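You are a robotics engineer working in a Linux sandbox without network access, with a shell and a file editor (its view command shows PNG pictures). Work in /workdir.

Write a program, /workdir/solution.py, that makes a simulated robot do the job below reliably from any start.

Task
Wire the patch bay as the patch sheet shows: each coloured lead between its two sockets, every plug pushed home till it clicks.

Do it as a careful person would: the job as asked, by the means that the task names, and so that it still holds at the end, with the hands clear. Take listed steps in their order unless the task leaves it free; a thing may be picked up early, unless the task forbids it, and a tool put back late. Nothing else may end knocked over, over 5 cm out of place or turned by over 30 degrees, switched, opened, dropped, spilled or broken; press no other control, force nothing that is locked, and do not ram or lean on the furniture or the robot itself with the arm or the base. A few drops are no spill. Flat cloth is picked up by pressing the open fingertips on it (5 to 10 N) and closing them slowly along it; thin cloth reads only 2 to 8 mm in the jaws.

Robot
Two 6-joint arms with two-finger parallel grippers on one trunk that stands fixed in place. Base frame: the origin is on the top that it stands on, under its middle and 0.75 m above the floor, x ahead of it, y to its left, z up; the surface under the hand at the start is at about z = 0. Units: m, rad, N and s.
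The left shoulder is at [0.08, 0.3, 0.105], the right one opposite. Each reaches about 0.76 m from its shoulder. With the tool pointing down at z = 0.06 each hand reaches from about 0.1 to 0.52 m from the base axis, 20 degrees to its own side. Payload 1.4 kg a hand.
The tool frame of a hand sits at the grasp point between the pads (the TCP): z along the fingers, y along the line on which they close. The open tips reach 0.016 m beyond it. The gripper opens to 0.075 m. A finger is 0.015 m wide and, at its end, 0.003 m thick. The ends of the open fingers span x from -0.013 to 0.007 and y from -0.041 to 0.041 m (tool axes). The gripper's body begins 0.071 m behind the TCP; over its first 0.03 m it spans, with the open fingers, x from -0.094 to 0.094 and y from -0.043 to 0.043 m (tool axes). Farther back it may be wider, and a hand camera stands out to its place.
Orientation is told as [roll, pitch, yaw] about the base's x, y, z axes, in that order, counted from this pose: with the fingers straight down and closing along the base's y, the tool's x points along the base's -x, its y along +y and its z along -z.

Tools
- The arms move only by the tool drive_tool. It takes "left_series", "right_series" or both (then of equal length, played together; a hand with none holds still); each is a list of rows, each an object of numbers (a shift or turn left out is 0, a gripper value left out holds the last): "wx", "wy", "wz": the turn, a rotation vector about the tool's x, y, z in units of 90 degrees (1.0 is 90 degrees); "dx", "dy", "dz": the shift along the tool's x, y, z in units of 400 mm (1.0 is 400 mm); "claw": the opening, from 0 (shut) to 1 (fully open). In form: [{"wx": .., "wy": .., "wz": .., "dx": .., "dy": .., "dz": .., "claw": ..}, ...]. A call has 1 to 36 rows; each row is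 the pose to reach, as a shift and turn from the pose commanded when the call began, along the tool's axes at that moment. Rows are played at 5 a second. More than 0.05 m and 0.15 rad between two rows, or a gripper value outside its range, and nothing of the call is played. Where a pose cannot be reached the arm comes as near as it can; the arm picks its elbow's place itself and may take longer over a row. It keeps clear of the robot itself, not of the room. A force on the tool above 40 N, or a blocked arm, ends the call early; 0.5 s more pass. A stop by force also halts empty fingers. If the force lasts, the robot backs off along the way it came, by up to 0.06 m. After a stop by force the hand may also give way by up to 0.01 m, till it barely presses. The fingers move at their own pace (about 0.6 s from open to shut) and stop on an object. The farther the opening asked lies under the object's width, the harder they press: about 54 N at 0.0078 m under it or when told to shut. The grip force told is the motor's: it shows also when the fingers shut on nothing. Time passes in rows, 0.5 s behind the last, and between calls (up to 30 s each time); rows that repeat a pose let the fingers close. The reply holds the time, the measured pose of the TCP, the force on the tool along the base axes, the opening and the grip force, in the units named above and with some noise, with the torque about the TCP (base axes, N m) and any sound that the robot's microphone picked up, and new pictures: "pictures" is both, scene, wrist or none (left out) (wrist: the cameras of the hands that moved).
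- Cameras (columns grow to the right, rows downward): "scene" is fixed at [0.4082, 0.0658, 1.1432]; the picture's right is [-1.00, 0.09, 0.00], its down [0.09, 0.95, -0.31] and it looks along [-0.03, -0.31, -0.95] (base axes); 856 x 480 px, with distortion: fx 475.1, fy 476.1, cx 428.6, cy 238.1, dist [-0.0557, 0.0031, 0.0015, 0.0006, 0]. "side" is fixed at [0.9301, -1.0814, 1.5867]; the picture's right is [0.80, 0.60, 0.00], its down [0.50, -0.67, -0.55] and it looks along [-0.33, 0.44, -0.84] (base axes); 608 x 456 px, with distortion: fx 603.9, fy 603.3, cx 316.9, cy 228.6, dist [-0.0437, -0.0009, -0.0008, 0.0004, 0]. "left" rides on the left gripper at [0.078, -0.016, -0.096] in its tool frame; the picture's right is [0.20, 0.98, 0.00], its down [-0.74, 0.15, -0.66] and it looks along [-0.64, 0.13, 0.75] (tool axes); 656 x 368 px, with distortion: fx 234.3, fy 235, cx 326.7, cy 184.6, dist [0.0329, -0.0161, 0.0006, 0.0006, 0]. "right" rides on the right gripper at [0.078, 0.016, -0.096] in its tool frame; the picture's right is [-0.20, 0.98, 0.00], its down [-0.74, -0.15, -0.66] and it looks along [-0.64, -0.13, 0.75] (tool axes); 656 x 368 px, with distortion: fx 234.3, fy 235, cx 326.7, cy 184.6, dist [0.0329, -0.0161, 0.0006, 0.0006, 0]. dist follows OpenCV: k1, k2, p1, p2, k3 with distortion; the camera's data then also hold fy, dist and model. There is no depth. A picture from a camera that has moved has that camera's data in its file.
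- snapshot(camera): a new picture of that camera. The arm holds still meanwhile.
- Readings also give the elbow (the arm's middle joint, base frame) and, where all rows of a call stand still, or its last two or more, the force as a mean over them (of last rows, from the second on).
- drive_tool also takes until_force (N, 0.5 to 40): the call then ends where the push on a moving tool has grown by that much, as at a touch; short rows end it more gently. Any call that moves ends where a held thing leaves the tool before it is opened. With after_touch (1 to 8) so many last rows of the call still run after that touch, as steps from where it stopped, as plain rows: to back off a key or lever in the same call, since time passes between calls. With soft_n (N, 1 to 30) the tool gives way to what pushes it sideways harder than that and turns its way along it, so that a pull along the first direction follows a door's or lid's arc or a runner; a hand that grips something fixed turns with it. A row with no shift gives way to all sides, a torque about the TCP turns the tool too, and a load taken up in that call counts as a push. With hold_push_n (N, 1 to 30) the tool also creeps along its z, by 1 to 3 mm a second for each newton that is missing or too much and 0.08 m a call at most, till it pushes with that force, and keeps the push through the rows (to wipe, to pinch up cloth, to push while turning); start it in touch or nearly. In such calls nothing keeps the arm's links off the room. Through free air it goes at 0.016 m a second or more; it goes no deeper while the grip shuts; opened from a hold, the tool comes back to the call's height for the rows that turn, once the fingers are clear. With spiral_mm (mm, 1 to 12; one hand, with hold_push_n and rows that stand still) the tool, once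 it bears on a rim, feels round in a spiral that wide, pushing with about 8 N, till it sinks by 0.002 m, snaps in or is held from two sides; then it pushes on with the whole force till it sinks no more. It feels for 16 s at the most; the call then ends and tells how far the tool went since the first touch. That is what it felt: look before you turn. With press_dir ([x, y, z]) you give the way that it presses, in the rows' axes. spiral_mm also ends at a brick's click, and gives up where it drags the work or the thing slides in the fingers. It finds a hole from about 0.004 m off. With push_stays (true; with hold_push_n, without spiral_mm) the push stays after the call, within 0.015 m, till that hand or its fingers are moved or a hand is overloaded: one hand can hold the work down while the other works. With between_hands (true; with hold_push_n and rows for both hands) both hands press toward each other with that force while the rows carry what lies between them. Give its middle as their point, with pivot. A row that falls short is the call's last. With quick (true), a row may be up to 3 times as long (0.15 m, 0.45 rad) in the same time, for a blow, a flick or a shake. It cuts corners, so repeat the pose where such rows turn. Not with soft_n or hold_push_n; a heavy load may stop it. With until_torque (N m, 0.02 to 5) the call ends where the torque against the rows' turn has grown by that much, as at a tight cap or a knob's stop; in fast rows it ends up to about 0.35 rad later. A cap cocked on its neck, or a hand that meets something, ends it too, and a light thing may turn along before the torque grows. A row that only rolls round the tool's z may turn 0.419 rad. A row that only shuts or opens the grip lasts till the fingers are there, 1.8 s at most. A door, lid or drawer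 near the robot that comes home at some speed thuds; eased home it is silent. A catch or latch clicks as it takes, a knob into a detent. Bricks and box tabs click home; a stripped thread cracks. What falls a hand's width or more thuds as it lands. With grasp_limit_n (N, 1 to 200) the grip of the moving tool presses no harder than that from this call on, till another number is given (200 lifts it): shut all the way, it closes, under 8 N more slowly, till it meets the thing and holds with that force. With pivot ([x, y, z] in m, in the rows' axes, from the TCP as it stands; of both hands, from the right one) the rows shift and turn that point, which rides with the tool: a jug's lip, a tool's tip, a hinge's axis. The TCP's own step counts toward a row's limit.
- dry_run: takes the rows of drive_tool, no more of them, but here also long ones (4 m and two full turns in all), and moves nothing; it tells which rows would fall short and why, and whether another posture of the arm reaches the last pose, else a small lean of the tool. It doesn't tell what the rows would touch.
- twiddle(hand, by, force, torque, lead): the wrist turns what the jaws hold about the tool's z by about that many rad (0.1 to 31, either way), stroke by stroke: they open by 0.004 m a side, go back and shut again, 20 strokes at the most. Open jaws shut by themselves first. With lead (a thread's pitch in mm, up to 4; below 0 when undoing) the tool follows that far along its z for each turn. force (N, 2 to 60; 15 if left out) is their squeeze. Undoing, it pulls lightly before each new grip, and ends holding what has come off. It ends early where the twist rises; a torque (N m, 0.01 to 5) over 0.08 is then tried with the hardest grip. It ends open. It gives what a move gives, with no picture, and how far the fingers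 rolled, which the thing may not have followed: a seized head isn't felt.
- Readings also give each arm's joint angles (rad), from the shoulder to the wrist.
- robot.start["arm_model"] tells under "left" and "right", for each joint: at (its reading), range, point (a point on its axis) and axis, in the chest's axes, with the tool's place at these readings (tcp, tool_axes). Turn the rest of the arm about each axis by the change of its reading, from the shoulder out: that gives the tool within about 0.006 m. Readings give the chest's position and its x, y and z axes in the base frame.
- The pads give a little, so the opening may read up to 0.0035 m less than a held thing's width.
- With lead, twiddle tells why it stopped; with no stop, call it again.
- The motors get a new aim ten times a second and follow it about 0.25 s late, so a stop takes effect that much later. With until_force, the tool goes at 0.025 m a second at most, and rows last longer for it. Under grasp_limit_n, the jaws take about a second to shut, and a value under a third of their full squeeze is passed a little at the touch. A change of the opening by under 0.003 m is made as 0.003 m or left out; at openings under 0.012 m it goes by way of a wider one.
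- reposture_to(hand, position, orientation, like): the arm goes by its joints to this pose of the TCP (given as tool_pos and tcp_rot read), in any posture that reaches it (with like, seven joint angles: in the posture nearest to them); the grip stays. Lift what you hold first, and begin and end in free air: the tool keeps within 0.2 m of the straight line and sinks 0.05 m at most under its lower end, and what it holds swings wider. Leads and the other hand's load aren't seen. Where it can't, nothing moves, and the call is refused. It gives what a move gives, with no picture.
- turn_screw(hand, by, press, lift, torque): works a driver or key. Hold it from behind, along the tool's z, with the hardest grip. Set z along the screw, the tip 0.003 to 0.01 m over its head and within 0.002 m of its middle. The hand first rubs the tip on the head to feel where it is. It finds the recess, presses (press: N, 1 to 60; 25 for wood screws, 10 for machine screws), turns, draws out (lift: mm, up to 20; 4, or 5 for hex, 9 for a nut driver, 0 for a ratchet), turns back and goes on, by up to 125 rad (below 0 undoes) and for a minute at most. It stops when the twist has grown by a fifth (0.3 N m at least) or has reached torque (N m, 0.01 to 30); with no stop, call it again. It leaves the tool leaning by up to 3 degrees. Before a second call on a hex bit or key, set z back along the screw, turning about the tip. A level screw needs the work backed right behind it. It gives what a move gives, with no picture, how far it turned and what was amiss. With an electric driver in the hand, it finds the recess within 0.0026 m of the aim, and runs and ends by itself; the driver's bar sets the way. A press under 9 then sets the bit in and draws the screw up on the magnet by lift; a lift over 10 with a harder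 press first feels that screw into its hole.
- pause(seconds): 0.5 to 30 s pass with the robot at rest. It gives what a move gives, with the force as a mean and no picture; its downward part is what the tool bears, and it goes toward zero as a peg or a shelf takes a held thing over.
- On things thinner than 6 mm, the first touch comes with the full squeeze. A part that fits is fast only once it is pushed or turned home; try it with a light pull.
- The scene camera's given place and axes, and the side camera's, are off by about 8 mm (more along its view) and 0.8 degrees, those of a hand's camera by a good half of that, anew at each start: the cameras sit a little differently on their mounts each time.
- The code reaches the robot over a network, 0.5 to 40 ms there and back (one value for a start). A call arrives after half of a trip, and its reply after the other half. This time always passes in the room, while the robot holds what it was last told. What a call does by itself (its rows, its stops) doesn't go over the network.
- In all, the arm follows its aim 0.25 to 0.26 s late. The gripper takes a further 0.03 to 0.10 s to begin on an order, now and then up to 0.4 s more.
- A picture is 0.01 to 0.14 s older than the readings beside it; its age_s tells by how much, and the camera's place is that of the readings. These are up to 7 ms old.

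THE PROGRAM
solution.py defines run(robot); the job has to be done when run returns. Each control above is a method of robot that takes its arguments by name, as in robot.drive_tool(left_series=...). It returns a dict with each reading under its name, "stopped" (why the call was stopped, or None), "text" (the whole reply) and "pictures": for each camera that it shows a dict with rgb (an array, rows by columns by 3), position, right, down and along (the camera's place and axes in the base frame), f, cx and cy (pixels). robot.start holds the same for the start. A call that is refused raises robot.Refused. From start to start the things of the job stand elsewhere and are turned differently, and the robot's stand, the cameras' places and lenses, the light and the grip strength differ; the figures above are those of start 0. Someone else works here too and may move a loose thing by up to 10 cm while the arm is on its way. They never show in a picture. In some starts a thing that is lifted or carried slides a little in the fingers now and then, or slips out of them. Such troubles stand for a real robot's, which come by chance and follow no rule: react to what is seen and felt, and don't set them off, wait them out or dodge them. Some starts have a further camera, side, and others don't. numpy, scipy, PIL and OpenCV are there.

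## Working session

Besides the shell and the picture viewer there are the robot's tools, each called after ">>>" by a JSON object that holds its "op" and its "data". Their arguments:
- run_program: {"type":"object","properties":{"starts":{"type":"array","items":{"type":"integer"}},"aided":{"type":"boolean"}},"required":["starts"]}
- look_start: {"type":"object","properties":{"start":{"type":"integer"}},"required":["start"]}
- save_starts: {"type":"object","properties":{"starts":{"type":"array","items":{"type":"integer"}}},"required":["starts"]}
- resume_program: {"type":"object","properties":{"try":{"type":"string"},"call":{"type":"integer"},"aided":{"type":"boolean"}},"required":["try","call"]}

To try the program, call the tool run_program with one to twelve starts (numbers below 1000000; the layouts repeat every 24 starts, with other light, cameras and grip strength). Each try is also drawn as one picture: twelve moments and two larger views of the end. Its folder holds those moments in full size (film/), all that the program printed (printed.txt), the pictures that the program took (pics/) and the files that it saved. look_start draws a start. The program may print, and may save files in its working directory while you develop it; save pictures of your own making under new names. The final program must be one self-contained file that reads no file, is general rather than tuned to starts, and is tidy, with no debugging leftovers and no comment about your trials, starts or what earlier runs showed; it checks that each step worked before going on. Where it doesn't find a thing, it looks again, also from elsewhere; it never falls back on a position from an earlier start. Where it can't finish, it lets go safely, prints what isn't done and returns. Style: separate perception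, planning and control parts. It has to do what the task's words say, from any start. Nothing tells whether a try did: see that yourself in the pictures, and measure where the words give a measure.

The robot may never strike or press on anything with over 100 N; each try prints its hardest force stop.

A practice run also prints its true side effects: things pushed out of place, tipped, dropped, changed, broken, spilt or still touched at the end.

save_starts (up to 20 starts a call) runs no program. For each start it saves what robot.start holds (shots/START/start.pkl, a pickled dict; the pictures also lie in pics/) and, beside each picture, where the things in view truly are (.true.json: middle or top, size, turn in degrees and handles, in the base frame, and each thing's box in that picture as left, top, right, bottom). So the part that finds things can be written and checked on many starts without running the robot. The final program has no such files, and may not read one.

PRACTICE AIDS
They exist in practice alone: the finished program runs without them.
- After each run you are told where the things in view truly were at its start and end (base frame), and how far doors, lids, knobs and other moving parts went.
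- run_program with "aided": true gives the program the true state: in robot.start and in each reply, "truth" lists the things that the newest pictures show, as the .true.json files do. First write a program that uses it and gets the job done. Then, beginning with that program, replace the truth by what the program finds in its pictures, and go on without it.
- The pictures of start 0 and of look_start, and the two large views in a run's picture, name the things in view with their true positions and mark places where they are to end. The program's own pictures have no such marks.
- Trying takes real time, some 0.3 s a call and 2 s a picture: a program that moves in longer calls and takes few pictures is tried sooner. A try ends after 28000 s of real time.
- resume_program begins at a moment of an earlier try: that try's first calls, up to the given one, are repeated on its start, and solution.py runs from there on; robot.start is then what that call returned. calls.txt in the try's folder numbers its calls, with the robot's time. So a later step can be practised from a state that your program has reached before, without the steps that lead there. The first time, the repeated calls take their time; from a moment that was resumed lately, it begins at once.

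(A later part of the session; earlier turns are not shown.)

>>> {"op": "run_program", "data": {"starts": [3005,3010,4811,4809,4806,4821,4801,4807,4808,4816,4815,4802], "aided": true}}

```text
start 3005: the program ran to its end; ended at 757 s after 457 calls; force stops 0; side effects: none; picture: runs/053_start3005/film.png
truly, at the start (base frame, m): purple patch lead middle [0.329, -0.576, 0.004]; purple jack plug middle [0.242, -0.63, 0.007], turned 108.0 degrees; purple jack plug middle [0.227, -0.585, 0.007], turned 108.0 degrees; yellow patch lead middle [0.282, -0.45, 0.005]; yellow jack plug middle [0.191, -0.489, 0.007], turned 105.0 degrees; yellow jack plug middle [0.179, -0.443, 0.007], turned 105.0 degrees; white patch lead middle [0.268, -0.108, 0.004]; white jack plug middle [0.166, -0.084, 0.007], turned 57.0 degrees; white jack plug middle [0.193, -0.044, 0.007], turned 57.0 degrees; blue patch lead middle [0.346, 0.04, 0.004]; blue jack plug middle [0.245, 0.027, 0.007], turned 84.0 degrees; blue jack plug middle [0.25, 0.075, 0.007], turned 84.0 degrees; orange patch lead middle [0.45, 0.084, 0.003]; orange jack plug middle [0.35, 0.098, 0.007], turned 69.0 degrees; orange jack plug middle [0.367, 0.143, 0.007], turned 69.0 degrees; valve holder middle [0.2, 0.48, 0.012], turned 90.0 degrees
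truly, at the end (base frame, m): purple patch lead middle [0.302, -0.212, 0.15]; purple jack plug middle [0.271, -0.226, 0.054], turned 48.0 degrees; purple jack plug middle [0.309, -0.183, 0.054], turned 51.0 degrees; yellow patch lead middle [0.294, -0.394, 0.149]; yellow jack plug middle [0.271, -0.397, 0.054], turned 43.0 degrees; yellow jack plug middle [0.309, -0.354, 0.054], turned 37.0 degrees; white patch lead middle [0.305, -0.207, 0.149]; white jack plug middle [0.271, -0.183, 0.054], turned 25.0 degrees; white jack plug middle [0.309, -0.225, 0.054], turned 42.0 degrees; blue patch lead middle [0.298, -0.362, 0.145]; blue jack plug middle [0.271, -0.312, 0.054], turned 42.0 degrees; blue jack plug middle [0.309, -0.397, 0.054], turned 26.0 degrees; orange patch lead middle [0.297, -0.265, 0.152]; orange jack plug middle [0.271, -0.269, 0.054], turned 64.0 degrees; orange jack plug middle [0.309, -0.268, 0.054], turned 25.0 degrees; thumb nut middle [0.248, 0.604, 0.134], turned 90.0 degrees
bbl 110 ; bye 206 ; bor 321 ; bwh 437 ; pwh 456 ; bpu 555 ; ppu 572 ; swh 610 ; sor 648 ; sbl 685 ; sye 729 ; pbl 746 ; left []
cpu 32

start 3010: the program ran to its end; ended at 812 s after 479 calls; force stops 0; side effects: none; picture: runs/053_start3010/film.png
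truly, at the start (base frame, m): purple patch lead middle [0.383, -0.62, 0.004]; purple jack plug middle [0.281, -0.622, 0.007], turned 77.0 degrees; purple jack plug middle [0.291, -0.575, 0.007], turned 78.0 degrees; yellow patch lead middle [0.384, -0.521, 0.004]; yellow jack plug middle [0.283, -0.522, 0.007], turned 77.0 degrees; yellow jack plug middle [0.293, -0.476, 0.007], turned 77.0 degrees; white patch lead middle [0.287, -0.116, 0.004]; white jack plug middle [0.186, -0.129, 0.007], turned 85.0 degrees; white jack plug middle [0.191, -0.082, 0.007], turned 84.0 degrees; blue patch lead middle [0.328, 0.054, 0.004]; blue jack plug middle [0.232, 0.022, 0.007], turned 95.0 degrees; blue jack plug middle [0.228, 0.07, 0.007], turned 95.0 degrees; orange patch lead middle [0.383, 0.215, 0.004]; orange jack plug middle [0.311, 0.144, 0.007], turned 121.0 degrees; orange jack plug middle [0.286, 0.185, 0.007], turned 121.0 degrees; burnt valve middle [0.2, 0.48, 0.044], turned 90.0 degrees
truly, at the end (base frame, m): purple patch lead middle [0.304, -0.212, 0.15]; purple jack plug middle [0.271, -0.226, 0.054], turned 37.0 degrees; purple jack plug middle [0.309, -0.182, 0.054], turned 52.0 degrees; yellow patch lead middle [0.3, -0.384, 0.151]; yellow jack plug middle [0.271, -0.397, 0.054], turned 28.0 degrees; yellow jack plug middle [0.309, -0.354, 0.054], turned 23.0 degrees; white patch lead middle [0.28, -0.234, 0.095]; white jack plug middle [0.271, -0.182, 0.054], turned 28.0 degrees; white jack plug middle [0.309, -0.225, 0.054], turned 46.0 degrees; blue patch lead middle [0.303, -0.351, 0.145]; blue jack plug middle [0.271, -0.312, 0.054], turned 47.0 degrees; blue jack plug middle [0.309, -0.397, 0.054], turned 34.0 degrees; orange patch lead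 middle [0.296, -0.262, 0.151]; orange jack plug middle [0.271, -0.269, 0.054], turned 70.0 degrees; orange jack plug middle [0.309, -0.268, 0.054], turned 48.0 degrees; burnt valve middle [0.2, 0.48, 0.044], turned 90.0 degrees
bbl 106 ; bye 211 ; bor 331 ; bwh 413 ; pwh 430 ; bpu 600 ; ppu 619 ; swh 660 ; 382 Setback: the orange plug would not come out ; sor 682 ; sor 719 ; sbl 746 ; sye 783 ; pbl 801 ; left []
cpu 36

start 4811: the program ran to its end; ended at 703 s after 454 calls; force stops 0; side effects: none; picture: runs/053_start4811/film.png
truly, at the start (base frame, m): purple patch lead middle [0.384, -0.579, 0.004]; purple jack plug middle [0.291, -0.619, 0.007], turned 100.0 degrees; purple jack plug middle [0.282, -0.572, 0.007], turned 100.0 degrees; yellow patch lead middle [0.371, -0.48, 0.004]; yellow jack plug middle [0.276, -0.518, 0.007], turned 98.0 degrees; yellow jack plug middle [0.269, -0.47, 0.007], turned 98.0 degrees; white patch lead middle [0.384, -0.075, 0.004]; white jack plug middle [0.282, -0.079, 0.007], turned 79.0 degrees; white jack plug middle [0.291, -0.032, 0.007], turned 79.0 degrees; blue patch lead middle [0.24, -0.056, 0.009]; blue jack plug middle [0.144, -0.031, 0.007], turned 64.0 degrees; blue jack plug middle [0.165, 0.012, 0.007], turned 64.0 degrees; orange patch lead middle [0.413, 0.056, 0.004]; orange jack plug middle [0.315, 0.028, 0.007], turned 93.0 degrees; orange jack plug middle [0.313, 0.076, 0.007], turned 93.0 degrees; valve holder middle [0.2, 0.48, 0.012], turned 90.0 degrees
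truly, at the end (base frame, m): purple patch lead middle [0.299, -0.208, 0.151]; purple jack plug middle [0.271, -0.225, 0.054], turned 40.0 degrees; purple jack plug middle [0.309, -0.183, 0.054], turned 19.0 degrees; yellow patch lead middle [0.297, -0.37, 0.14]; yellow jack plug middle [0.309, -0.355, 0.054], turned 28.0 degrees; white patch lead middle [0.297, -0.209, 0.151]; white jack plug middle [0.271, -0.183, 0.054], turned 19.0 degrees; white jack plug middle [0.309, -0.225, 0.054], turned 22.0 degrees; blue patch lead middle [0.289, -0.359, 0.134]; blue jack plug middle [0.271, -0.311, 0.054], turned 57.0 degrees; blue jack plug middle [0.309, -0.397, 0.054], turned 29.0 degrees; orange patch lead middle [0.296, -0.263, 0.151]; orange jack plug middle [0.271, -0.269, 0.054], turned 63.0 degrees; orange jack plug middle [0.309, -0.268, 0.054], turned 53.0 degrees; burnt valve middle [0.2, 0.48, 0.044], turned 90.0 degrees; valve holder middle [0.2, 0.48, 0.012], turned 90.0 degrees
bbl 128 ; bye 216 ; bor 322 ; bwh 404 ; bpu 511 ; ppu 529 ; swh 566 ; sor 603 ; sbl 631 ; sye 674 ; pbl 692 ; left []
cpu 29

start 4809: the program ran to its end; ended at 779 s after 486 calls; force stops 0; side effects: none; picture: runs/053_start4809/film.png
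truly, at the start (base frame, m): purple patch lead middle [0.414, -0.637, 0.004]; purple jack plug middle [0.312, -0.631, 0.007], turned 73.0 degrees; purple jack plug middle [0.326, -0.585, 0.007], turned 73.0 degrees; yellow patch lead middle [0.399, -0.537, 0.004]; yellow jack plug middle [0.297, -0.536, 0.007], turned 76.0 degrees; yellow jack plug middle [0.309, -0.489, 0.007], turned 76.0 degrees; white patch lead middle [0.243, -0.118, 0.004]; white jack plug middle [0.146, -0.148, 0.007], turned 94.0 degrees; white jack plug middle [0.143, -0.1, 0.007], turned 94.0 degrees; blue patch lead middle [0.245, 0.027, 0.004]; blue jack plug middle [0.145, 0.007, 0.007], turned 88.0 degrees; blue jack plug middle [0.147, 0.055, 0.007], turned 88.0 degrees; orange patch lead middle [0.319, 0.161, 0.004]; orange jack plug middle [0.218, 0.148, 0.007], turned 84.0 degrees; orange jack plug middle [0.223, 0.196, 0.007], turned 84.0 degrees; patch sheet middle [0.075, -0.59, 0.107], turned 75.0 degrees
truly, at the end (base frame, m): purple patch lead middle [0.3, -0.21, 0.151]; purple jack plug middle [0.271, -0.226, 0.054], turned 43.0 degrees; purple jack plug middle [0.309, -0.183, 0.054], turned 48.0 degrees; yellow patch lead middle [0.299, -0.383, 0.151]; yellow jack plug middle [0.271, -0.398, 0.054], turned 43.0 degrees; yellow jack plug middle [0.309, -0.355, 0.054], turned 31.0 degrees; white patch lead middle [0.3, -0.203, 0.15]; white jack plug middle [0.271, -0.183, 0.054], turned 22.0 degrees; white jack plug middle [0.309, -0.225, 0.054], turned 52.0 degrees; blue patch lead middle [0.301, -0.353, 0.147]; blue jack plug middle [0.271, -0.312, 0.054], turned 37.0 degrees; blue jack plug middle [0.309, -0.397, 0.054], turned 22.0 degrees; orange patch lead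 middle [0.296, -0.264, 0.151]; orange jack plug middle [0.271, -0.269, 0.054], turned 66.0 degrees; orange jack plug middle [0.309, -0.268, 0.054], turned 48.0 degrees; burnt valve middle [0.2, 0.48, 0.044], turned 90.0 degrees
bbl 136 ; bye 243 ; bor 346 ; bwh 439 ; bpu 558 ; ppu 576 ; swh 614 ; sor 653 ; sbl 713 ; sye 748 ; pbl 768 ; left []
cpu 34

start 4806: the program ran to its end; ended at 723 s after 449 calls; force stops 0; side effects: none; picture: runs/053_start4806/film.png
truly, at the start (base frame, m): purple patch lead middle [0.472, -0.614, 0.0]; purple jack plug middle [0.37, -0.615, 0.007], turned 77.0 degrees; purple jack plug middle [0.381, -0.568, 0.007], turned 77.0 degrees; yellow patch lead middle [0.28, -0.46, 0.004]; yellow jack plug middle [0.184, -0.493, 0.007], turned 96.0 degrees; yellow jack plug middle [0.179, -0.446, 0.007], turned 96.0 degrees; white patch lead middle [0.283, -0.069, 0.004]; white jack plug middle [0.188, -0.105, 0.007], turned 98.0 degrees; white jack plug middle [0.181, -0.058, 0.007], turned 98.0 degrees; blue patch lead middle [0.335, 0.035, 0.004]; blue jack plug middle [0.244, -0.01, 0.007], turned 102.0 degrees; blue jack plug middle [0.234, 0.037, 0.007], turned 102.0 degrees; orange patch lead middle [0.439, 0.111, 0.004]; orange jack plug middle [0.34, 0.086, 0.007], turned 90.0 degrees; orange jack plug middle [0.34, 0.134, 0.007], turned 90.0 degrees; patch sheet middle [0.047, -0.565, 0.107], turned 89.0 degrees
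truly, at the end (base frame, m): purple patch lead middle [0.301, -0.21, 0.151]; purple jack plug middle [0.271, -0.226, 0.054], turned 49.0 degrees; purple jack plug middle [0.309, -0.183, 0.054], turned 55.0 degrees; yellow patch lead middle [0.298, -0.383, 0.151]; yellow jack plug middle [0.271, -0.398, 0.054], turned 40.0 degrees; yellow jack plug middle [0.309, -0.355, 0.054], turned 32.0 degrees; white patch lead middle [0.3, -0.201, 0.15]; white jack plug middle [0.271, -0.183, 0.054], turned 20.0 degrees; white jack plug middle [0.309, -0.225, 0.054], turned 52.0 degrees; blue patch lead middle [0.3, -0.35, 0.146]; blue jack plug middle [0.271, -0.311, 0.054], turned 41.0 degrees; blue jack plug middle [0.309, -0.397, 0.054], turned 34.0 degrees; orange patch lead middle [0.299, -0.264, 0.151]; orange jack plug middle [0.271, -0.269, 0.054], turned 60.0 degrees; orange jack plug middle [0.309, -0.268, 0.054], turned 38.0 degrees; burnt valve middle [0.2, 0.48, 0.044], turned 90.0 degrees
bbl 113 ; bye 194 ; bor 354 ; bwh 429 ; bpu 532 ; ppu 552 ; swh 589 ; sor 628 ; sbl 654 ; sye 695 ; pbl 712 ; left []
cpu 32

start 4821: the program ran to its end; ended at 649 s after 410 calls; force stops 0; side effects: none; picture: runs/053_start4821/film.png
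truly, at the start (base frame, m): purple patch lead middle [0.387, -0.593, 0.004]; purple jack plug middle [0.29, -0.624, 0.007], turned 94.0 degrees; purple jack plug middle [0.287, -0.576, 0.007], turned 95.0 degrees; yellow patch lead middle [0.317, -0.522, 0.004]; yellow jack plug middle [0.216, -0.508, 0.007], turned 69.0 degrees; yellow jack plug middle [0.233, -0.463, 0.007], turned 69.0 degrees; white patch lead middle [0.276, -0.091, 0.004]; white jack plug middle [0.174, -0.099, 0.007], turned 81.0 degrees; white jack plug middle [0.181, -0.052, 0.007], turned 81.0 degrees; blue patch lead middle [0.39, 0.046, 0.004]; blue jack plug middle [0.29, 0.024, 0.007], turned 89.0 degrees; blue jack plug middle [0.291, 0.072, 0.007], turned 89.0 degrees; orange patch lead middle [0.339, 0.129, 0.004]; orange jack plug middle [0.24, 0.153, 0.007], turned 63.0 degrees; orange jack plug middle [0.262, 0.196, 0.007], turned 63.0 degrees; burnt valve middle [0.2, 0.48, 0.044], turned 90.0 degrees
truly, at the end (base frame, m): purple patch lead middle [0.3, -0.209, 0.151]; purple jack plug middle [0.271, -0.226, 0.054], turned 45.0 degrees; purple jack plug middle [0.309, -0.183, 0.054], turned 49.0 degrees; yellow patch lead middle [0.299, -0.383, 0.151]; yellow jack plug middle [0.271, -0.397, 0.054], turned 31.0 degrees; yellow jack plug middle [0.309, -0.354, 0.054], turned 28.0 degrees; white patch lead middle [0.3, -0.202, 0.15]; white jack plug middle [0.271, -0.183, 0.054], turned 19.0 degrees; white jack plug middle [0.309, -0.225, 0.054], turned 46.0 degrees; blue patch lead middle [0.307, -0.35, 0.143]; blue jack plug middle [0.271, -0.312, 0.055], turned 38.0 degrees; blue jack plug middle [0.309, -0.397, 0.054], turned 32.0 degrees; orange patch lead middle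 [0.297, -0.266, 0.152]; orange jack plug middle [0.271, -0.269, 0.054], turned 62.0 degrees; orange jack plug middle [0.309, -0.268, 0.054], turned 52.0 degrees; burnt valve middle [0.2, 0.48, 0.044], turned 90.0 degrees
bbl 117 ; bye 189 ; bor 278 ; bwh 351 ; bpu 460 ; ppu 478 ; swh 517 ; sor 556 ; sbl 584 ; sye 621 ; pbl 638 ; left []
cpu 26

start 4801: the program ran to its end; ended at 703 s after 457 calls; force stops 0; side effects: none; picture: runs/053_start4801/film.png
truly, at the start (base frame, m): purple patch lead middle [0.362, -0.632, 0.004]; purple jack plug middle [0.261, -0.62, 0.007], turned 69.0 degrees; purple jack plug middle [0.278, -0.575, 0.007], turned 70.0 degrees; yellow patch lead middle [0.37, -0.487, 0.004]; yellow jack plug middle [0.271, -0.512, 0.007], turned 91.0 degrees; yellow jack plug middle [0.271, -0.464, 0.007], turned 91.0 degrees; white patch lead middle [0.248, -0.136, 0.005]; white jack plug middle [0.145, -0.153, 0.007], turned 74.0 degrees; white jack plug middle [0.158, -0.107, 0.007], turned 74.0 degrees; blue patch lead middle [0.333, -0.076, 0.004]; blue jack plug middle [0.239, -0.035, 0.007], turned 52.0 degrees; blue jack plug middle [0.269, 0.003, 0.007], turned 52.0 degrees; orange patch lead middle [0.306, 0.097, 0.004]; orange jack plug middle [0.204, 0.092, 0.007], turned 79.0 degrees; orange jack plug middle [0.213, 0.139, 0.007], turned 79.0 degrees; patch sheet middle [0.099, -0.533, 0.107], turned 86.0 degrees
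truly, at the end (base frame, m): purple patch lead middle [0.303, -0.213, 0.15]; purple jack plug middle [0.271, -0.226, 0.054], turned 40.0 degrees; purple jack plug middle [0.309, -0.183, 0.054], turned 49.0 degrees; yellow patch lead middle [0.297, -0.382, 0.152]; yellow jack plug middle [0.271, -0.398, 0.054], turned 37.0 degrees; yellow jack plug middle [0.309, -0.355, 0.054], turned 27.0 degrees; white patch lead middle [0.315, -0.207, 0.144]; white jack plug middle [0.271, -0.183, 0.054], turned 2.0 degrees; white jack plug middle [0.309, -0.226, 0.054], turned 0.0 degrees; blue patch lead middle [0.304, -0.35, 0.144]; blue jack plug middle [0.271, -0.312, 0.054], turned 50.0 degrees; blue jack plug middle [0.309, -0.397, 0.054], turned 34.0 degrees; orange patch lead middle [0.297, -0.266, 0.152]; orange jack plug middle [0.271, -0.269, 0.054], turned 55.0 degrees; orange jack plug middle [0.309, -0.268, 0.054], turned 7.0 degrees; amplifier leaflet middle [0.006, 0.66, 0.133], turned 90.0 degrees
bbl 94 ; bye 185 ; bor 277 ; bwh 422 ; bpu 508 ; ppu 528 ; swh 565 ; sor 606 ; sbl 637 ; sye 673 ; pbl 690 ; left []
cpu 33

start 4807: the program ran to its end; ended at 1634 s after 943 calls; force stops 1, the hardest at 40 N; side effects: none; picture: runs/053_start4807/film.png
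truly, at the start (base frame, m): purple patch lead middle [0.394, -0.646, 0.004]; purple jack plug middle [0.294, -0.627, 0.007], turned 66.0 degrees; purple jack plug middle [0.314, -0.583, 0.007], turned 66.0 degrees; yellow patch lead middle [0.297, -0.539, 0.004]; yellow jack plug middle [0.198, -0.512, 0.007], turned 60.0 degrees; yellow jack plug middle [0.222, -0.471, 0.007], turned 60.0 degrees; white patch lead middle [0.231, -0.197, 0.049]; white jack plug middle [0.171, -0.209, 0.007], turned 83.0 degrees; white jack plug middle [0.177, -0.162, 0.007], turned 83.0 degrees; blue patch lead middle [0.311, 0.051, 0.004]; blue jack plug middle [0.231, -0.013, 0.007], turned 115.0 degrees; blue jack plug middle [0.211, 0.031, 0.007], turned 115.0 degrees; orange patch lead middle [0.381, 0.134, 0.004]; orange jack plug middle [0.28, 0.146, 0.007], turned 70.0 degrees; orange jack plug middle [0.297, 0.191, 0.007], turned 70.0 degrees; valve holder middle [0.2, 0.48, 0.012], turned 90.0 degrees
truly, at the end (base frame, m): purple patch lead middle [0.3, -0.206, 0.151]; purple jack plug middle [0.271, -0.225, 0.054], turned 40.0 degrees; purple jack plug middle [0.309, -0.183, 0.054], turned 49.0 degrees; yellow patch lead middle [0.308, -0.383, 0.147]; yellow jack plug middle [0.271, -0.398, 0.054], turned 34.0 degrees; yellow jack plug middle [0.309, -0.354, 0.054], turned 23.0 degrees; white patch lead middle [0.361, -0.494, 0.01]; white jack plug middle [0.303, -0.492, 0.007], turned -92.0 degrees; white jack plug middle [0.298, -0.511, 0.008], turned 102.0 degrees; blue patch lead middle [0.304, -0.35, 0.145]; blue jack plug middle [0.271, -0.312, 0.054], turned 39.0 degrees; blue jack plug middle [0.309, -0.397, 0.054], turned 34.0 degrees; orange patch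 lead middle [0.307, -0.239, 0.128]; orange jack plug middle [0.271, -0.268, 0.054], turned 72.0 degrees; orange jack plug middle [0.309, -0.269, 0.054], turned 41.0 degrees; burnt valve middle [0.2, 0.48, 0.044], turned 90.0 degrees
its limit at 40 N (the ; bor 346 ; 217 let_go row 1 (row 1: joint 4 at its end; short by 0.0 m and 0.07 rad) ; 231 pinch row 7 (row 7: joint 4 at its end; short by 0.012 m and 0.035 rad) ; 240 stand_up row 1 (row 1: joint 4 at its end; short by 0.004 m and 0.017 rad) ; 278 Setback: the white lead would not stand on the bay ; bwh 540 ; 303 pinch row 33 (row 33: joint 4, 6 at its end; short by 0.011 m and 0.087 rad) ; 308 find_lead row 22 (row 22: joint 4 at its end; short by 0.007 m and 0.105 rad) ; 360 Setback: the white lead could not be picked up ; bwh 686 ; 436 Setback: the white lead could not be picked up ; bwh 822 ; 518 Setback: the white lead could not be picked up ; bwh 963 ; 740 Setback: the white lead would not stand on the bay ; bwh 1328 ; bpu 1454 ; ppu 1472 ; sor 1514 ; 864 Setback: the blue plug would not come out ; sbl 1530 ; sbl 1556 ; sye 1598 ; pbl 1616 ; left ['white']
cpu 95

start 4808: the program ran to its end; ended at 728 s after 476 calls; force stops 0; side effects: none; picture: runs/053_start4808/film.png
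truly, at the start (base frame, m): purple patch lead middle [0.423, -0.526, 0.004]; purple jack plug middle [0.334, -0.576, 0.007], turned 106.0 degrees; purple jack plug middle [0.321, -0.53, 0.007], turned 106.0 degrees; yellow patch lead middle [0.382, -0.435, 0.004]; yellow jack plug middle [0.286, -0.469, 0.007], turned 96.0 degrees; yellow jack plug middle [0.281, -0.421, 0.007], turned 96.0 degrees; white patch lead middle [0.275, -0.068, 0.004]; white jack plug middle [0.175, -0.087, 0.007], turned 88.0 degrees; white jack plug middle [0.177, -0.04, 0.007], turned 88.0 degrees; blue patch lead middle [0.367, 0.101, 0.004]; blue jack plug middle [0.281, 0.046, 0.007], turned 108.0 degrees; blue jack plug middle [0.266, 0.092, 0.007], turned 108.0 degrees; orange patch lead middle [0.381, 0.198, 0.004]; orange jack plug middle [0.287, 0.159, 0.007], turned 99.0 degrees; orange jack plug middle [0.279, 0.207, 0.007], turned 99.0 degrees; patch sheet middle [0.102, -0.546, 0.107], turned 89.0 degrees
truly, at the end (base frame, m): purple patch lead middle [0.301, -0.16, 0.151]; purple jack plug middle [0.271, -0.176, 0.054], turned 49.0 degrees; purple jack plug middle [0.309, -0.133, 0.054], turned 52.0 degrees; yellow patch lead middle [0.303, -0.323, 0.142]; yellow jack plug middle [0.271, -0.348, 0.054], turned 24.0 degrees; yellow jack plug middle [0.309, -0.305, 0.054], turned 25.0 degrees; white patch lead middle [0.301, -0.15, 0.15]; white jack plug middle [0.271, -0.133, 0.054], turned 21.0 degrees; white jack plug middle [0.309, -0.175, 0.055], turned 57.0 degrees; blue patch lead middle [0.301, -0.307, 0.143]; blue jack plug middle [0.271, -0.262, 0.054], turned 56.0 degrees; blue jack plug middle [0.309, -0.347, 0.054], turned 34.0 degrees; orange patch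 lead middle [0.296, -0.215, 0.152]; orange jack plug middle [0.271, -0.219, 0.054], turned 64.0 degrees; orange jack plug middle [0.309, -0.218, 0.054], turned 44.0 degrees; burnt valve middle [0.2, 0.53, 0.044], turned 90.0 degrees
bbl 110 ; bye 201 ; bor 306 ; bwh 425 ; bpu 512 ; ppu 531 ; swh 573 ; sor 614 ; sbl 644 ; sye 700 ; pbl 718 ; left []
cpu 32

start 4816: the program ran to its end; ended at 750 s after 486 calls; force stops 0; side effects: none; picture: runs/053_start4816/film.png
truly, at the start (base frame, m): purple patch lead middle [0.373, -0.605, 0.004]; purple jack plug middle [0.273, -0.625, 0.007], turned 88.0 degrees; purple jack plug middle [0.275, -0.577, 0.007], turned 88.0 degrees; yellow patch lead middle [0.379, -0.496, 0.004]; yellow jack plug middle [0.283, -0.529, 0.007], turned 96.0 degrees; yellow jack plug middle [0.278, -0.481, 0.007], turned 96.0 degrees; white patch lead middle [0.246, -0.063, 0.004]; white jack plug middle [0.16, -0.118, 0.007], turned 109.0 degrees; white jack plug middle [0.145, -0.073, 0.007], turned 109.0 degrees; blue patch lead middle [0.343, 0.044, 0.006]; blue jack plug middle [0.246, 0.015, 0.007], turned 93.0 degrees; blue jack plug middle [0.243, 0.064, 0.007], turned 90.0 degrees; orange patch lead middle [0.278, 0.096, 0.004]; orange jack plug middle [0.179, 0.123, 0.007], turned 62.0 degrees; orange jack plug middle [0.203, 0.165, 0.007], turned 61.0 degrees; burnt valve middle [0.2, 0.48, 0.044], turned 90.0 degrees
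truly, at the end (base frame, m): purple patch lead middle [0.299, -0.209, 0.151]; purple jack plug middle [0.271, -0.226, 0.054], turned 46.0 degrees; purple jack plug middle [0.309, -0.183, 0.054], turned 45.0 degrees; yellow patch lead middle [0.3, -0.383, 0.151]; yellow jack plug middle [0.271, -0.397, 0.054], turned 36.0 degrees; yellow jack plug middle [0.309, -0.354, 0.054], turned 38.0 degrees; white patch lead middle [0.3, -0.202, 0.15]; white jack plug middle [0.271, -0.183, 0.054], turned 20.0 degrees; white jack plug middle [0.309, -0.225, 0.054], turned 52.0 degrees; blue patch lead middle [0.299, -0.359, 0.145]; blue jack plug middle [0.271, -0.312, 0.054], turned 49.0 degrees; blue jack plug middle [0.309, -0.397, 0.054], turned 26.0 degrees; orange patch lead middle [0.297, -0.266, 0.151]; orange jack plug middle [0.271, -0.269, 0.054], turned 66.0 degrees; orange jack plug middle [0.309, -0.268, 0.054], turned 42.0 degrees; burnt valve middle [0.2, 0.48, 0.044], turned 90.0 degrees
bbl 112 ; bye 221 ; 155 Setback: the orange lead was not found on the table ; bor 252 ; bor 353 ; bwh 440 ; bpu 541 ; ppu 560 ; swh 605 ; sor 645 ; sbl 677 ; sye 720 ; pbl 738 ; left []
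cpu 31

start 4815: the program ran to its end; ended at 720 s after 448 calls; force stops 0; side effects: none; picture: runs/053_start4815/film.png
truly, at the start (base frame, m): purple patch lead middle [0.344, -0.578, 0.004]; purple jack plug middle [0.253, -0.623, 0.007], turned 103.0 degrees; purple jack plug middle [0.242, -0.577, 0.007], turned 103.0 degrees; yellow patch lead middle [0.402, -0.459, 0.004]; yellow jack plug middle [0.321, -0.52, 0.007], turned 114.0 degrees; yellow jack plug middle [0.302, -0.476, 0.007], turned 114.0 degrees; white patch lead middle [0.256, -0.131, 0.005]; white jack plug middle [0.152, -0.132, 0.007], turned 67.0 degrees; white jack plug middle [0.171, -0.088, 0.007], turned 67.0 degrees; blue patch lead middle [0.403, 0.038, 0.004]; blue jack plug middle [0.312, -0.007, 0.007], turned 102.0 degrees; blue jack plug middle [0.301, 0.04, 0.007], turned 102.0 degrees; orange patch lead middle [0.279, 0.079, 0.004]; orange jack plug middle [0.176, 0.084, 0.007], turned 70.0 degrees; orange jack plug middle [0.193, 0.129, 0.007], turned 70.0 degrees; burnt valve middle [0.2, 0.48, 0.044], turned 90.0 degrees
truly, at the end (base frame, m): purple patch lead middle [0.306, -0.214, 0.148]; purple jack plug middle [0.271, -0.226, 0.054], turned 46.0 degrees; purple jack plug middle [0.309, -0.183, 0.054], turned 55.0 degrees; yellow patch lead middle [0.299, -0.383, 0.151]; yellow jack plug middle [0.271, -0.398, 0.054], turned 40.0 degrees; yellow jack plug middle [0.309, -0.355, 0.054], turned 28.0 degrees; white patch lead middle [0.317, -0.203, 0.142]; white jack plug middle [0.271, -0.183, 0.054], turned 18.0 degrees; white jack plug middle [0.309, -0.225, 0.054], turned 40.0 degrees; blue patch lead middle [0.302, -0.349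, 0.145]; blue jack plug middle [0.271, -0.311, 0.054], turned 34.0 degrees; blue jack plug middle [0.309, -0.397, 0.054], turned 24.0 degrees; orange patch lead middle [0.303, -0.26, 0.149]; orange jack plug middle [0.271, -0.269, 0.054], turned 63.0 degrees; orange jack plug middle [0.309, -0.268, 0.054], turned 43.0 degrees; burnt valve middle [0.2, 0.48, 0.044], turned 90.0 degrees
bbl 120 ; bye 216 ; bor 314 ; bwh 410 ; bpu 517 ; ppu 535 ; swh 571 ; 358 push_in row 8 (row 8: the arm would meet the robot's body; short by 0.004 m an ; sor 614 ; sbl 643 ; sye 689 ; pbl 708 ; left []
cpu 29

start 4802: the program ran to its end; ended at 803 s after 508 calls; force stops 0; side effects: none; picture: runs/053_start4802/film.png
truly, at the start (base frame, m): purple patch lead middle [0.359, -0.622, 0.004]; purple jack plug middle [0.257, -0.633, 0.007], turned 83.0 degrees; purple jack plug middle [0.264, -0.585, 0.007], turned 83.0 degrees; yellow patch lead middle [0.321, -0.505, 0.004]; yellow jack plug middle [0.222, -0.528, 0.007], turned 90.0 degrees; yellow jack plug middle [0.223, -0.48, 0.007], turned 90.0 degrees; white patch lead middle [0.474, -0.066, 0.0]; white jack plug middle [0.373, -0.08, 0.007], turned 85.0 degrees; white jack plug middle [0.378, -0.032, 0.007], turned 85.0 degrees; blue patch lead middle [0.467, 0.006, 0.0]; blue jack plug middle [0.368, 0.028, 0.007], turned 64.0 degrees; blue jack plug middle [0.389, 0.071, 0.007], turned 64.0 degrees; orange patch lead middle [0.356, 0.11, 0.004]; orange jack plug middle [0.252, 0.116, 0.007], turned 67.0 degrees; orange jack plug middle [0.271, 0.161, 0.007], turned 67.0 degrees; burnt valve middle [0.2, 0.48, 0.044], turned 90.0 degrees
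truly, at the end (base frame, m): purple patch lead middle [0.3, -0.209, 0.151]; purple jack plug middle [0.271, -0.226, 0.054], turned 51.0 degrees; purple jack plug middle [0.309, -0.183, 0.054], turned 55.0 degrees; yellow patch lead middle [0.3, -0.382, 0.152]; yellow jack plug middle [0.271, -0.397, 0.055], turned 34.0 degrees; yellow jack plug middle [0.309, -0.355, 0.054], turned 34.0 degrees; white patch lead middle [0.3, -0.202, 0.15]; white jack plug middle [0.271, -0.183, 0.054], turned 18.0 degrees; white jack plug middle [0.309, -0.225, 0.054], turned 51.0 degrees; blue patch lead middle [0.28, -0.379, 0.12]; blue jack plug middle [0.271, -0.312, 0.054], turned 48.0 degrees; blue jack plug middle [0.309, -0.398, 0.054], turned 21.0 degrees; orange patch lead middle [0.307, -0.266, 0.148]; orange jack plug middle [0.271, -0.269, 0.054], turned 67.0 degrees; orange jack plug middle [0.309, -0.268, 0.054], turned 48.0 degrees; burnt valve middle [0.2, 0.48, 0.044], turned 90.0 degrees
bbl 132 ; sbl 179 ; bye 257 ; bor 352 ; bwh 450 ; bpu 564 ; ppu 582 ; swh 620 ; sor 660 ; sbl 689 ; sye 749 ; pbl 772 ; pye 791 ; left []
cpu 36
```

```bash
cd /workdir; grep -c "leant on" runs/053*/trace.txt; grep -h "leant on" runs/053*/trace.txt | cut -c1-260 | head -8; grep -h "##" runs/053_start4807/trace.txt | cut -c1-200 | head -40; grep CHECKPOINT runs/053_start4807/trace.txt
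```

```text
runs/053_start3005/trace.txt:0
runs/053_start3010/trace.txt:0
runs/053_start4801/trace.txt:0
runs/053_start4802/trace.txt:0
runs/053_start4806/trace.txt:0
runs/053_start4807/trace.txt:0
runs/053_start4808/trace.txt:0
runs/053_start4809/trace.txt:0
runs/053_start4811/trace.txt:0
runs/053_start4815/trace.txt:0
runs/053_start4816/trace.txt:0
runs/053_start4821/trace.txt:0
## bbl 122
## bye 223
## 142 pinch stopped in row 5 : the force on the tool passed its limit at 40 N (the
## bor 346
## 217 let_go row 1 (row 1: joint 4 at its end; short by 0.0 m and 0.07 rad)
## 231 pinch row 7 (row 7: joint 4 at its end; short by 0.012 m and 0.035 rad)
## 240 stand_up row 1 (row 1: joint 4 at its end; short by 0.004 m and 0.017 rad)
## 278 Setback: the white lead would not stand on the bay
## bwh 540
## 303 pinch row 33 (row 33: joint 4, 6 at its end; short by 0.011 m and 0.087 rad)
## 308 find_lead row 22 (row 22: joint 4 at its end; short by 0.007 m and 0.105 rad)
## 360 Setback: the white lead could not be picked up
## bwh 686
## 436 Setback: the white lead could not be picked up
## bwh 822
## 518 Setback: the white lead could not be picked up
## bwh 963
## 740 Setback: the white lead would not stand on the bay
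## bwh 1328
## bpu 1454
## ppu 1472
## sor 1514
## 864 Setback: the blue plug would not come out
## sbl 1530
## sbl 1556
## sye 1598
## pbl 1616
## left ['white']
CHECKPOINT 0 call 13
CHECKPOINT 1 call 73
CHECKPOINT 2 call 134
CHECKPOINT 3 call 203
CHECKPOINT 4 call 281
CHECKPOINT 5 call 363
CHECKPOINT 6 call 439
CHECKPOINT 7 call 522
CHECKPOINT 8 call 743
CHECKPOINT 9 call 813
CHECKPOINT 10 call 826
CHECKPOINT 11 call 857
CHECKPOINT 12 call 868
CHECKPOINT 13 call 885
CHECKPOINT 14 call 916
CHECKPOINT 15 call 929
CHECKPOINT 16 call 936
```

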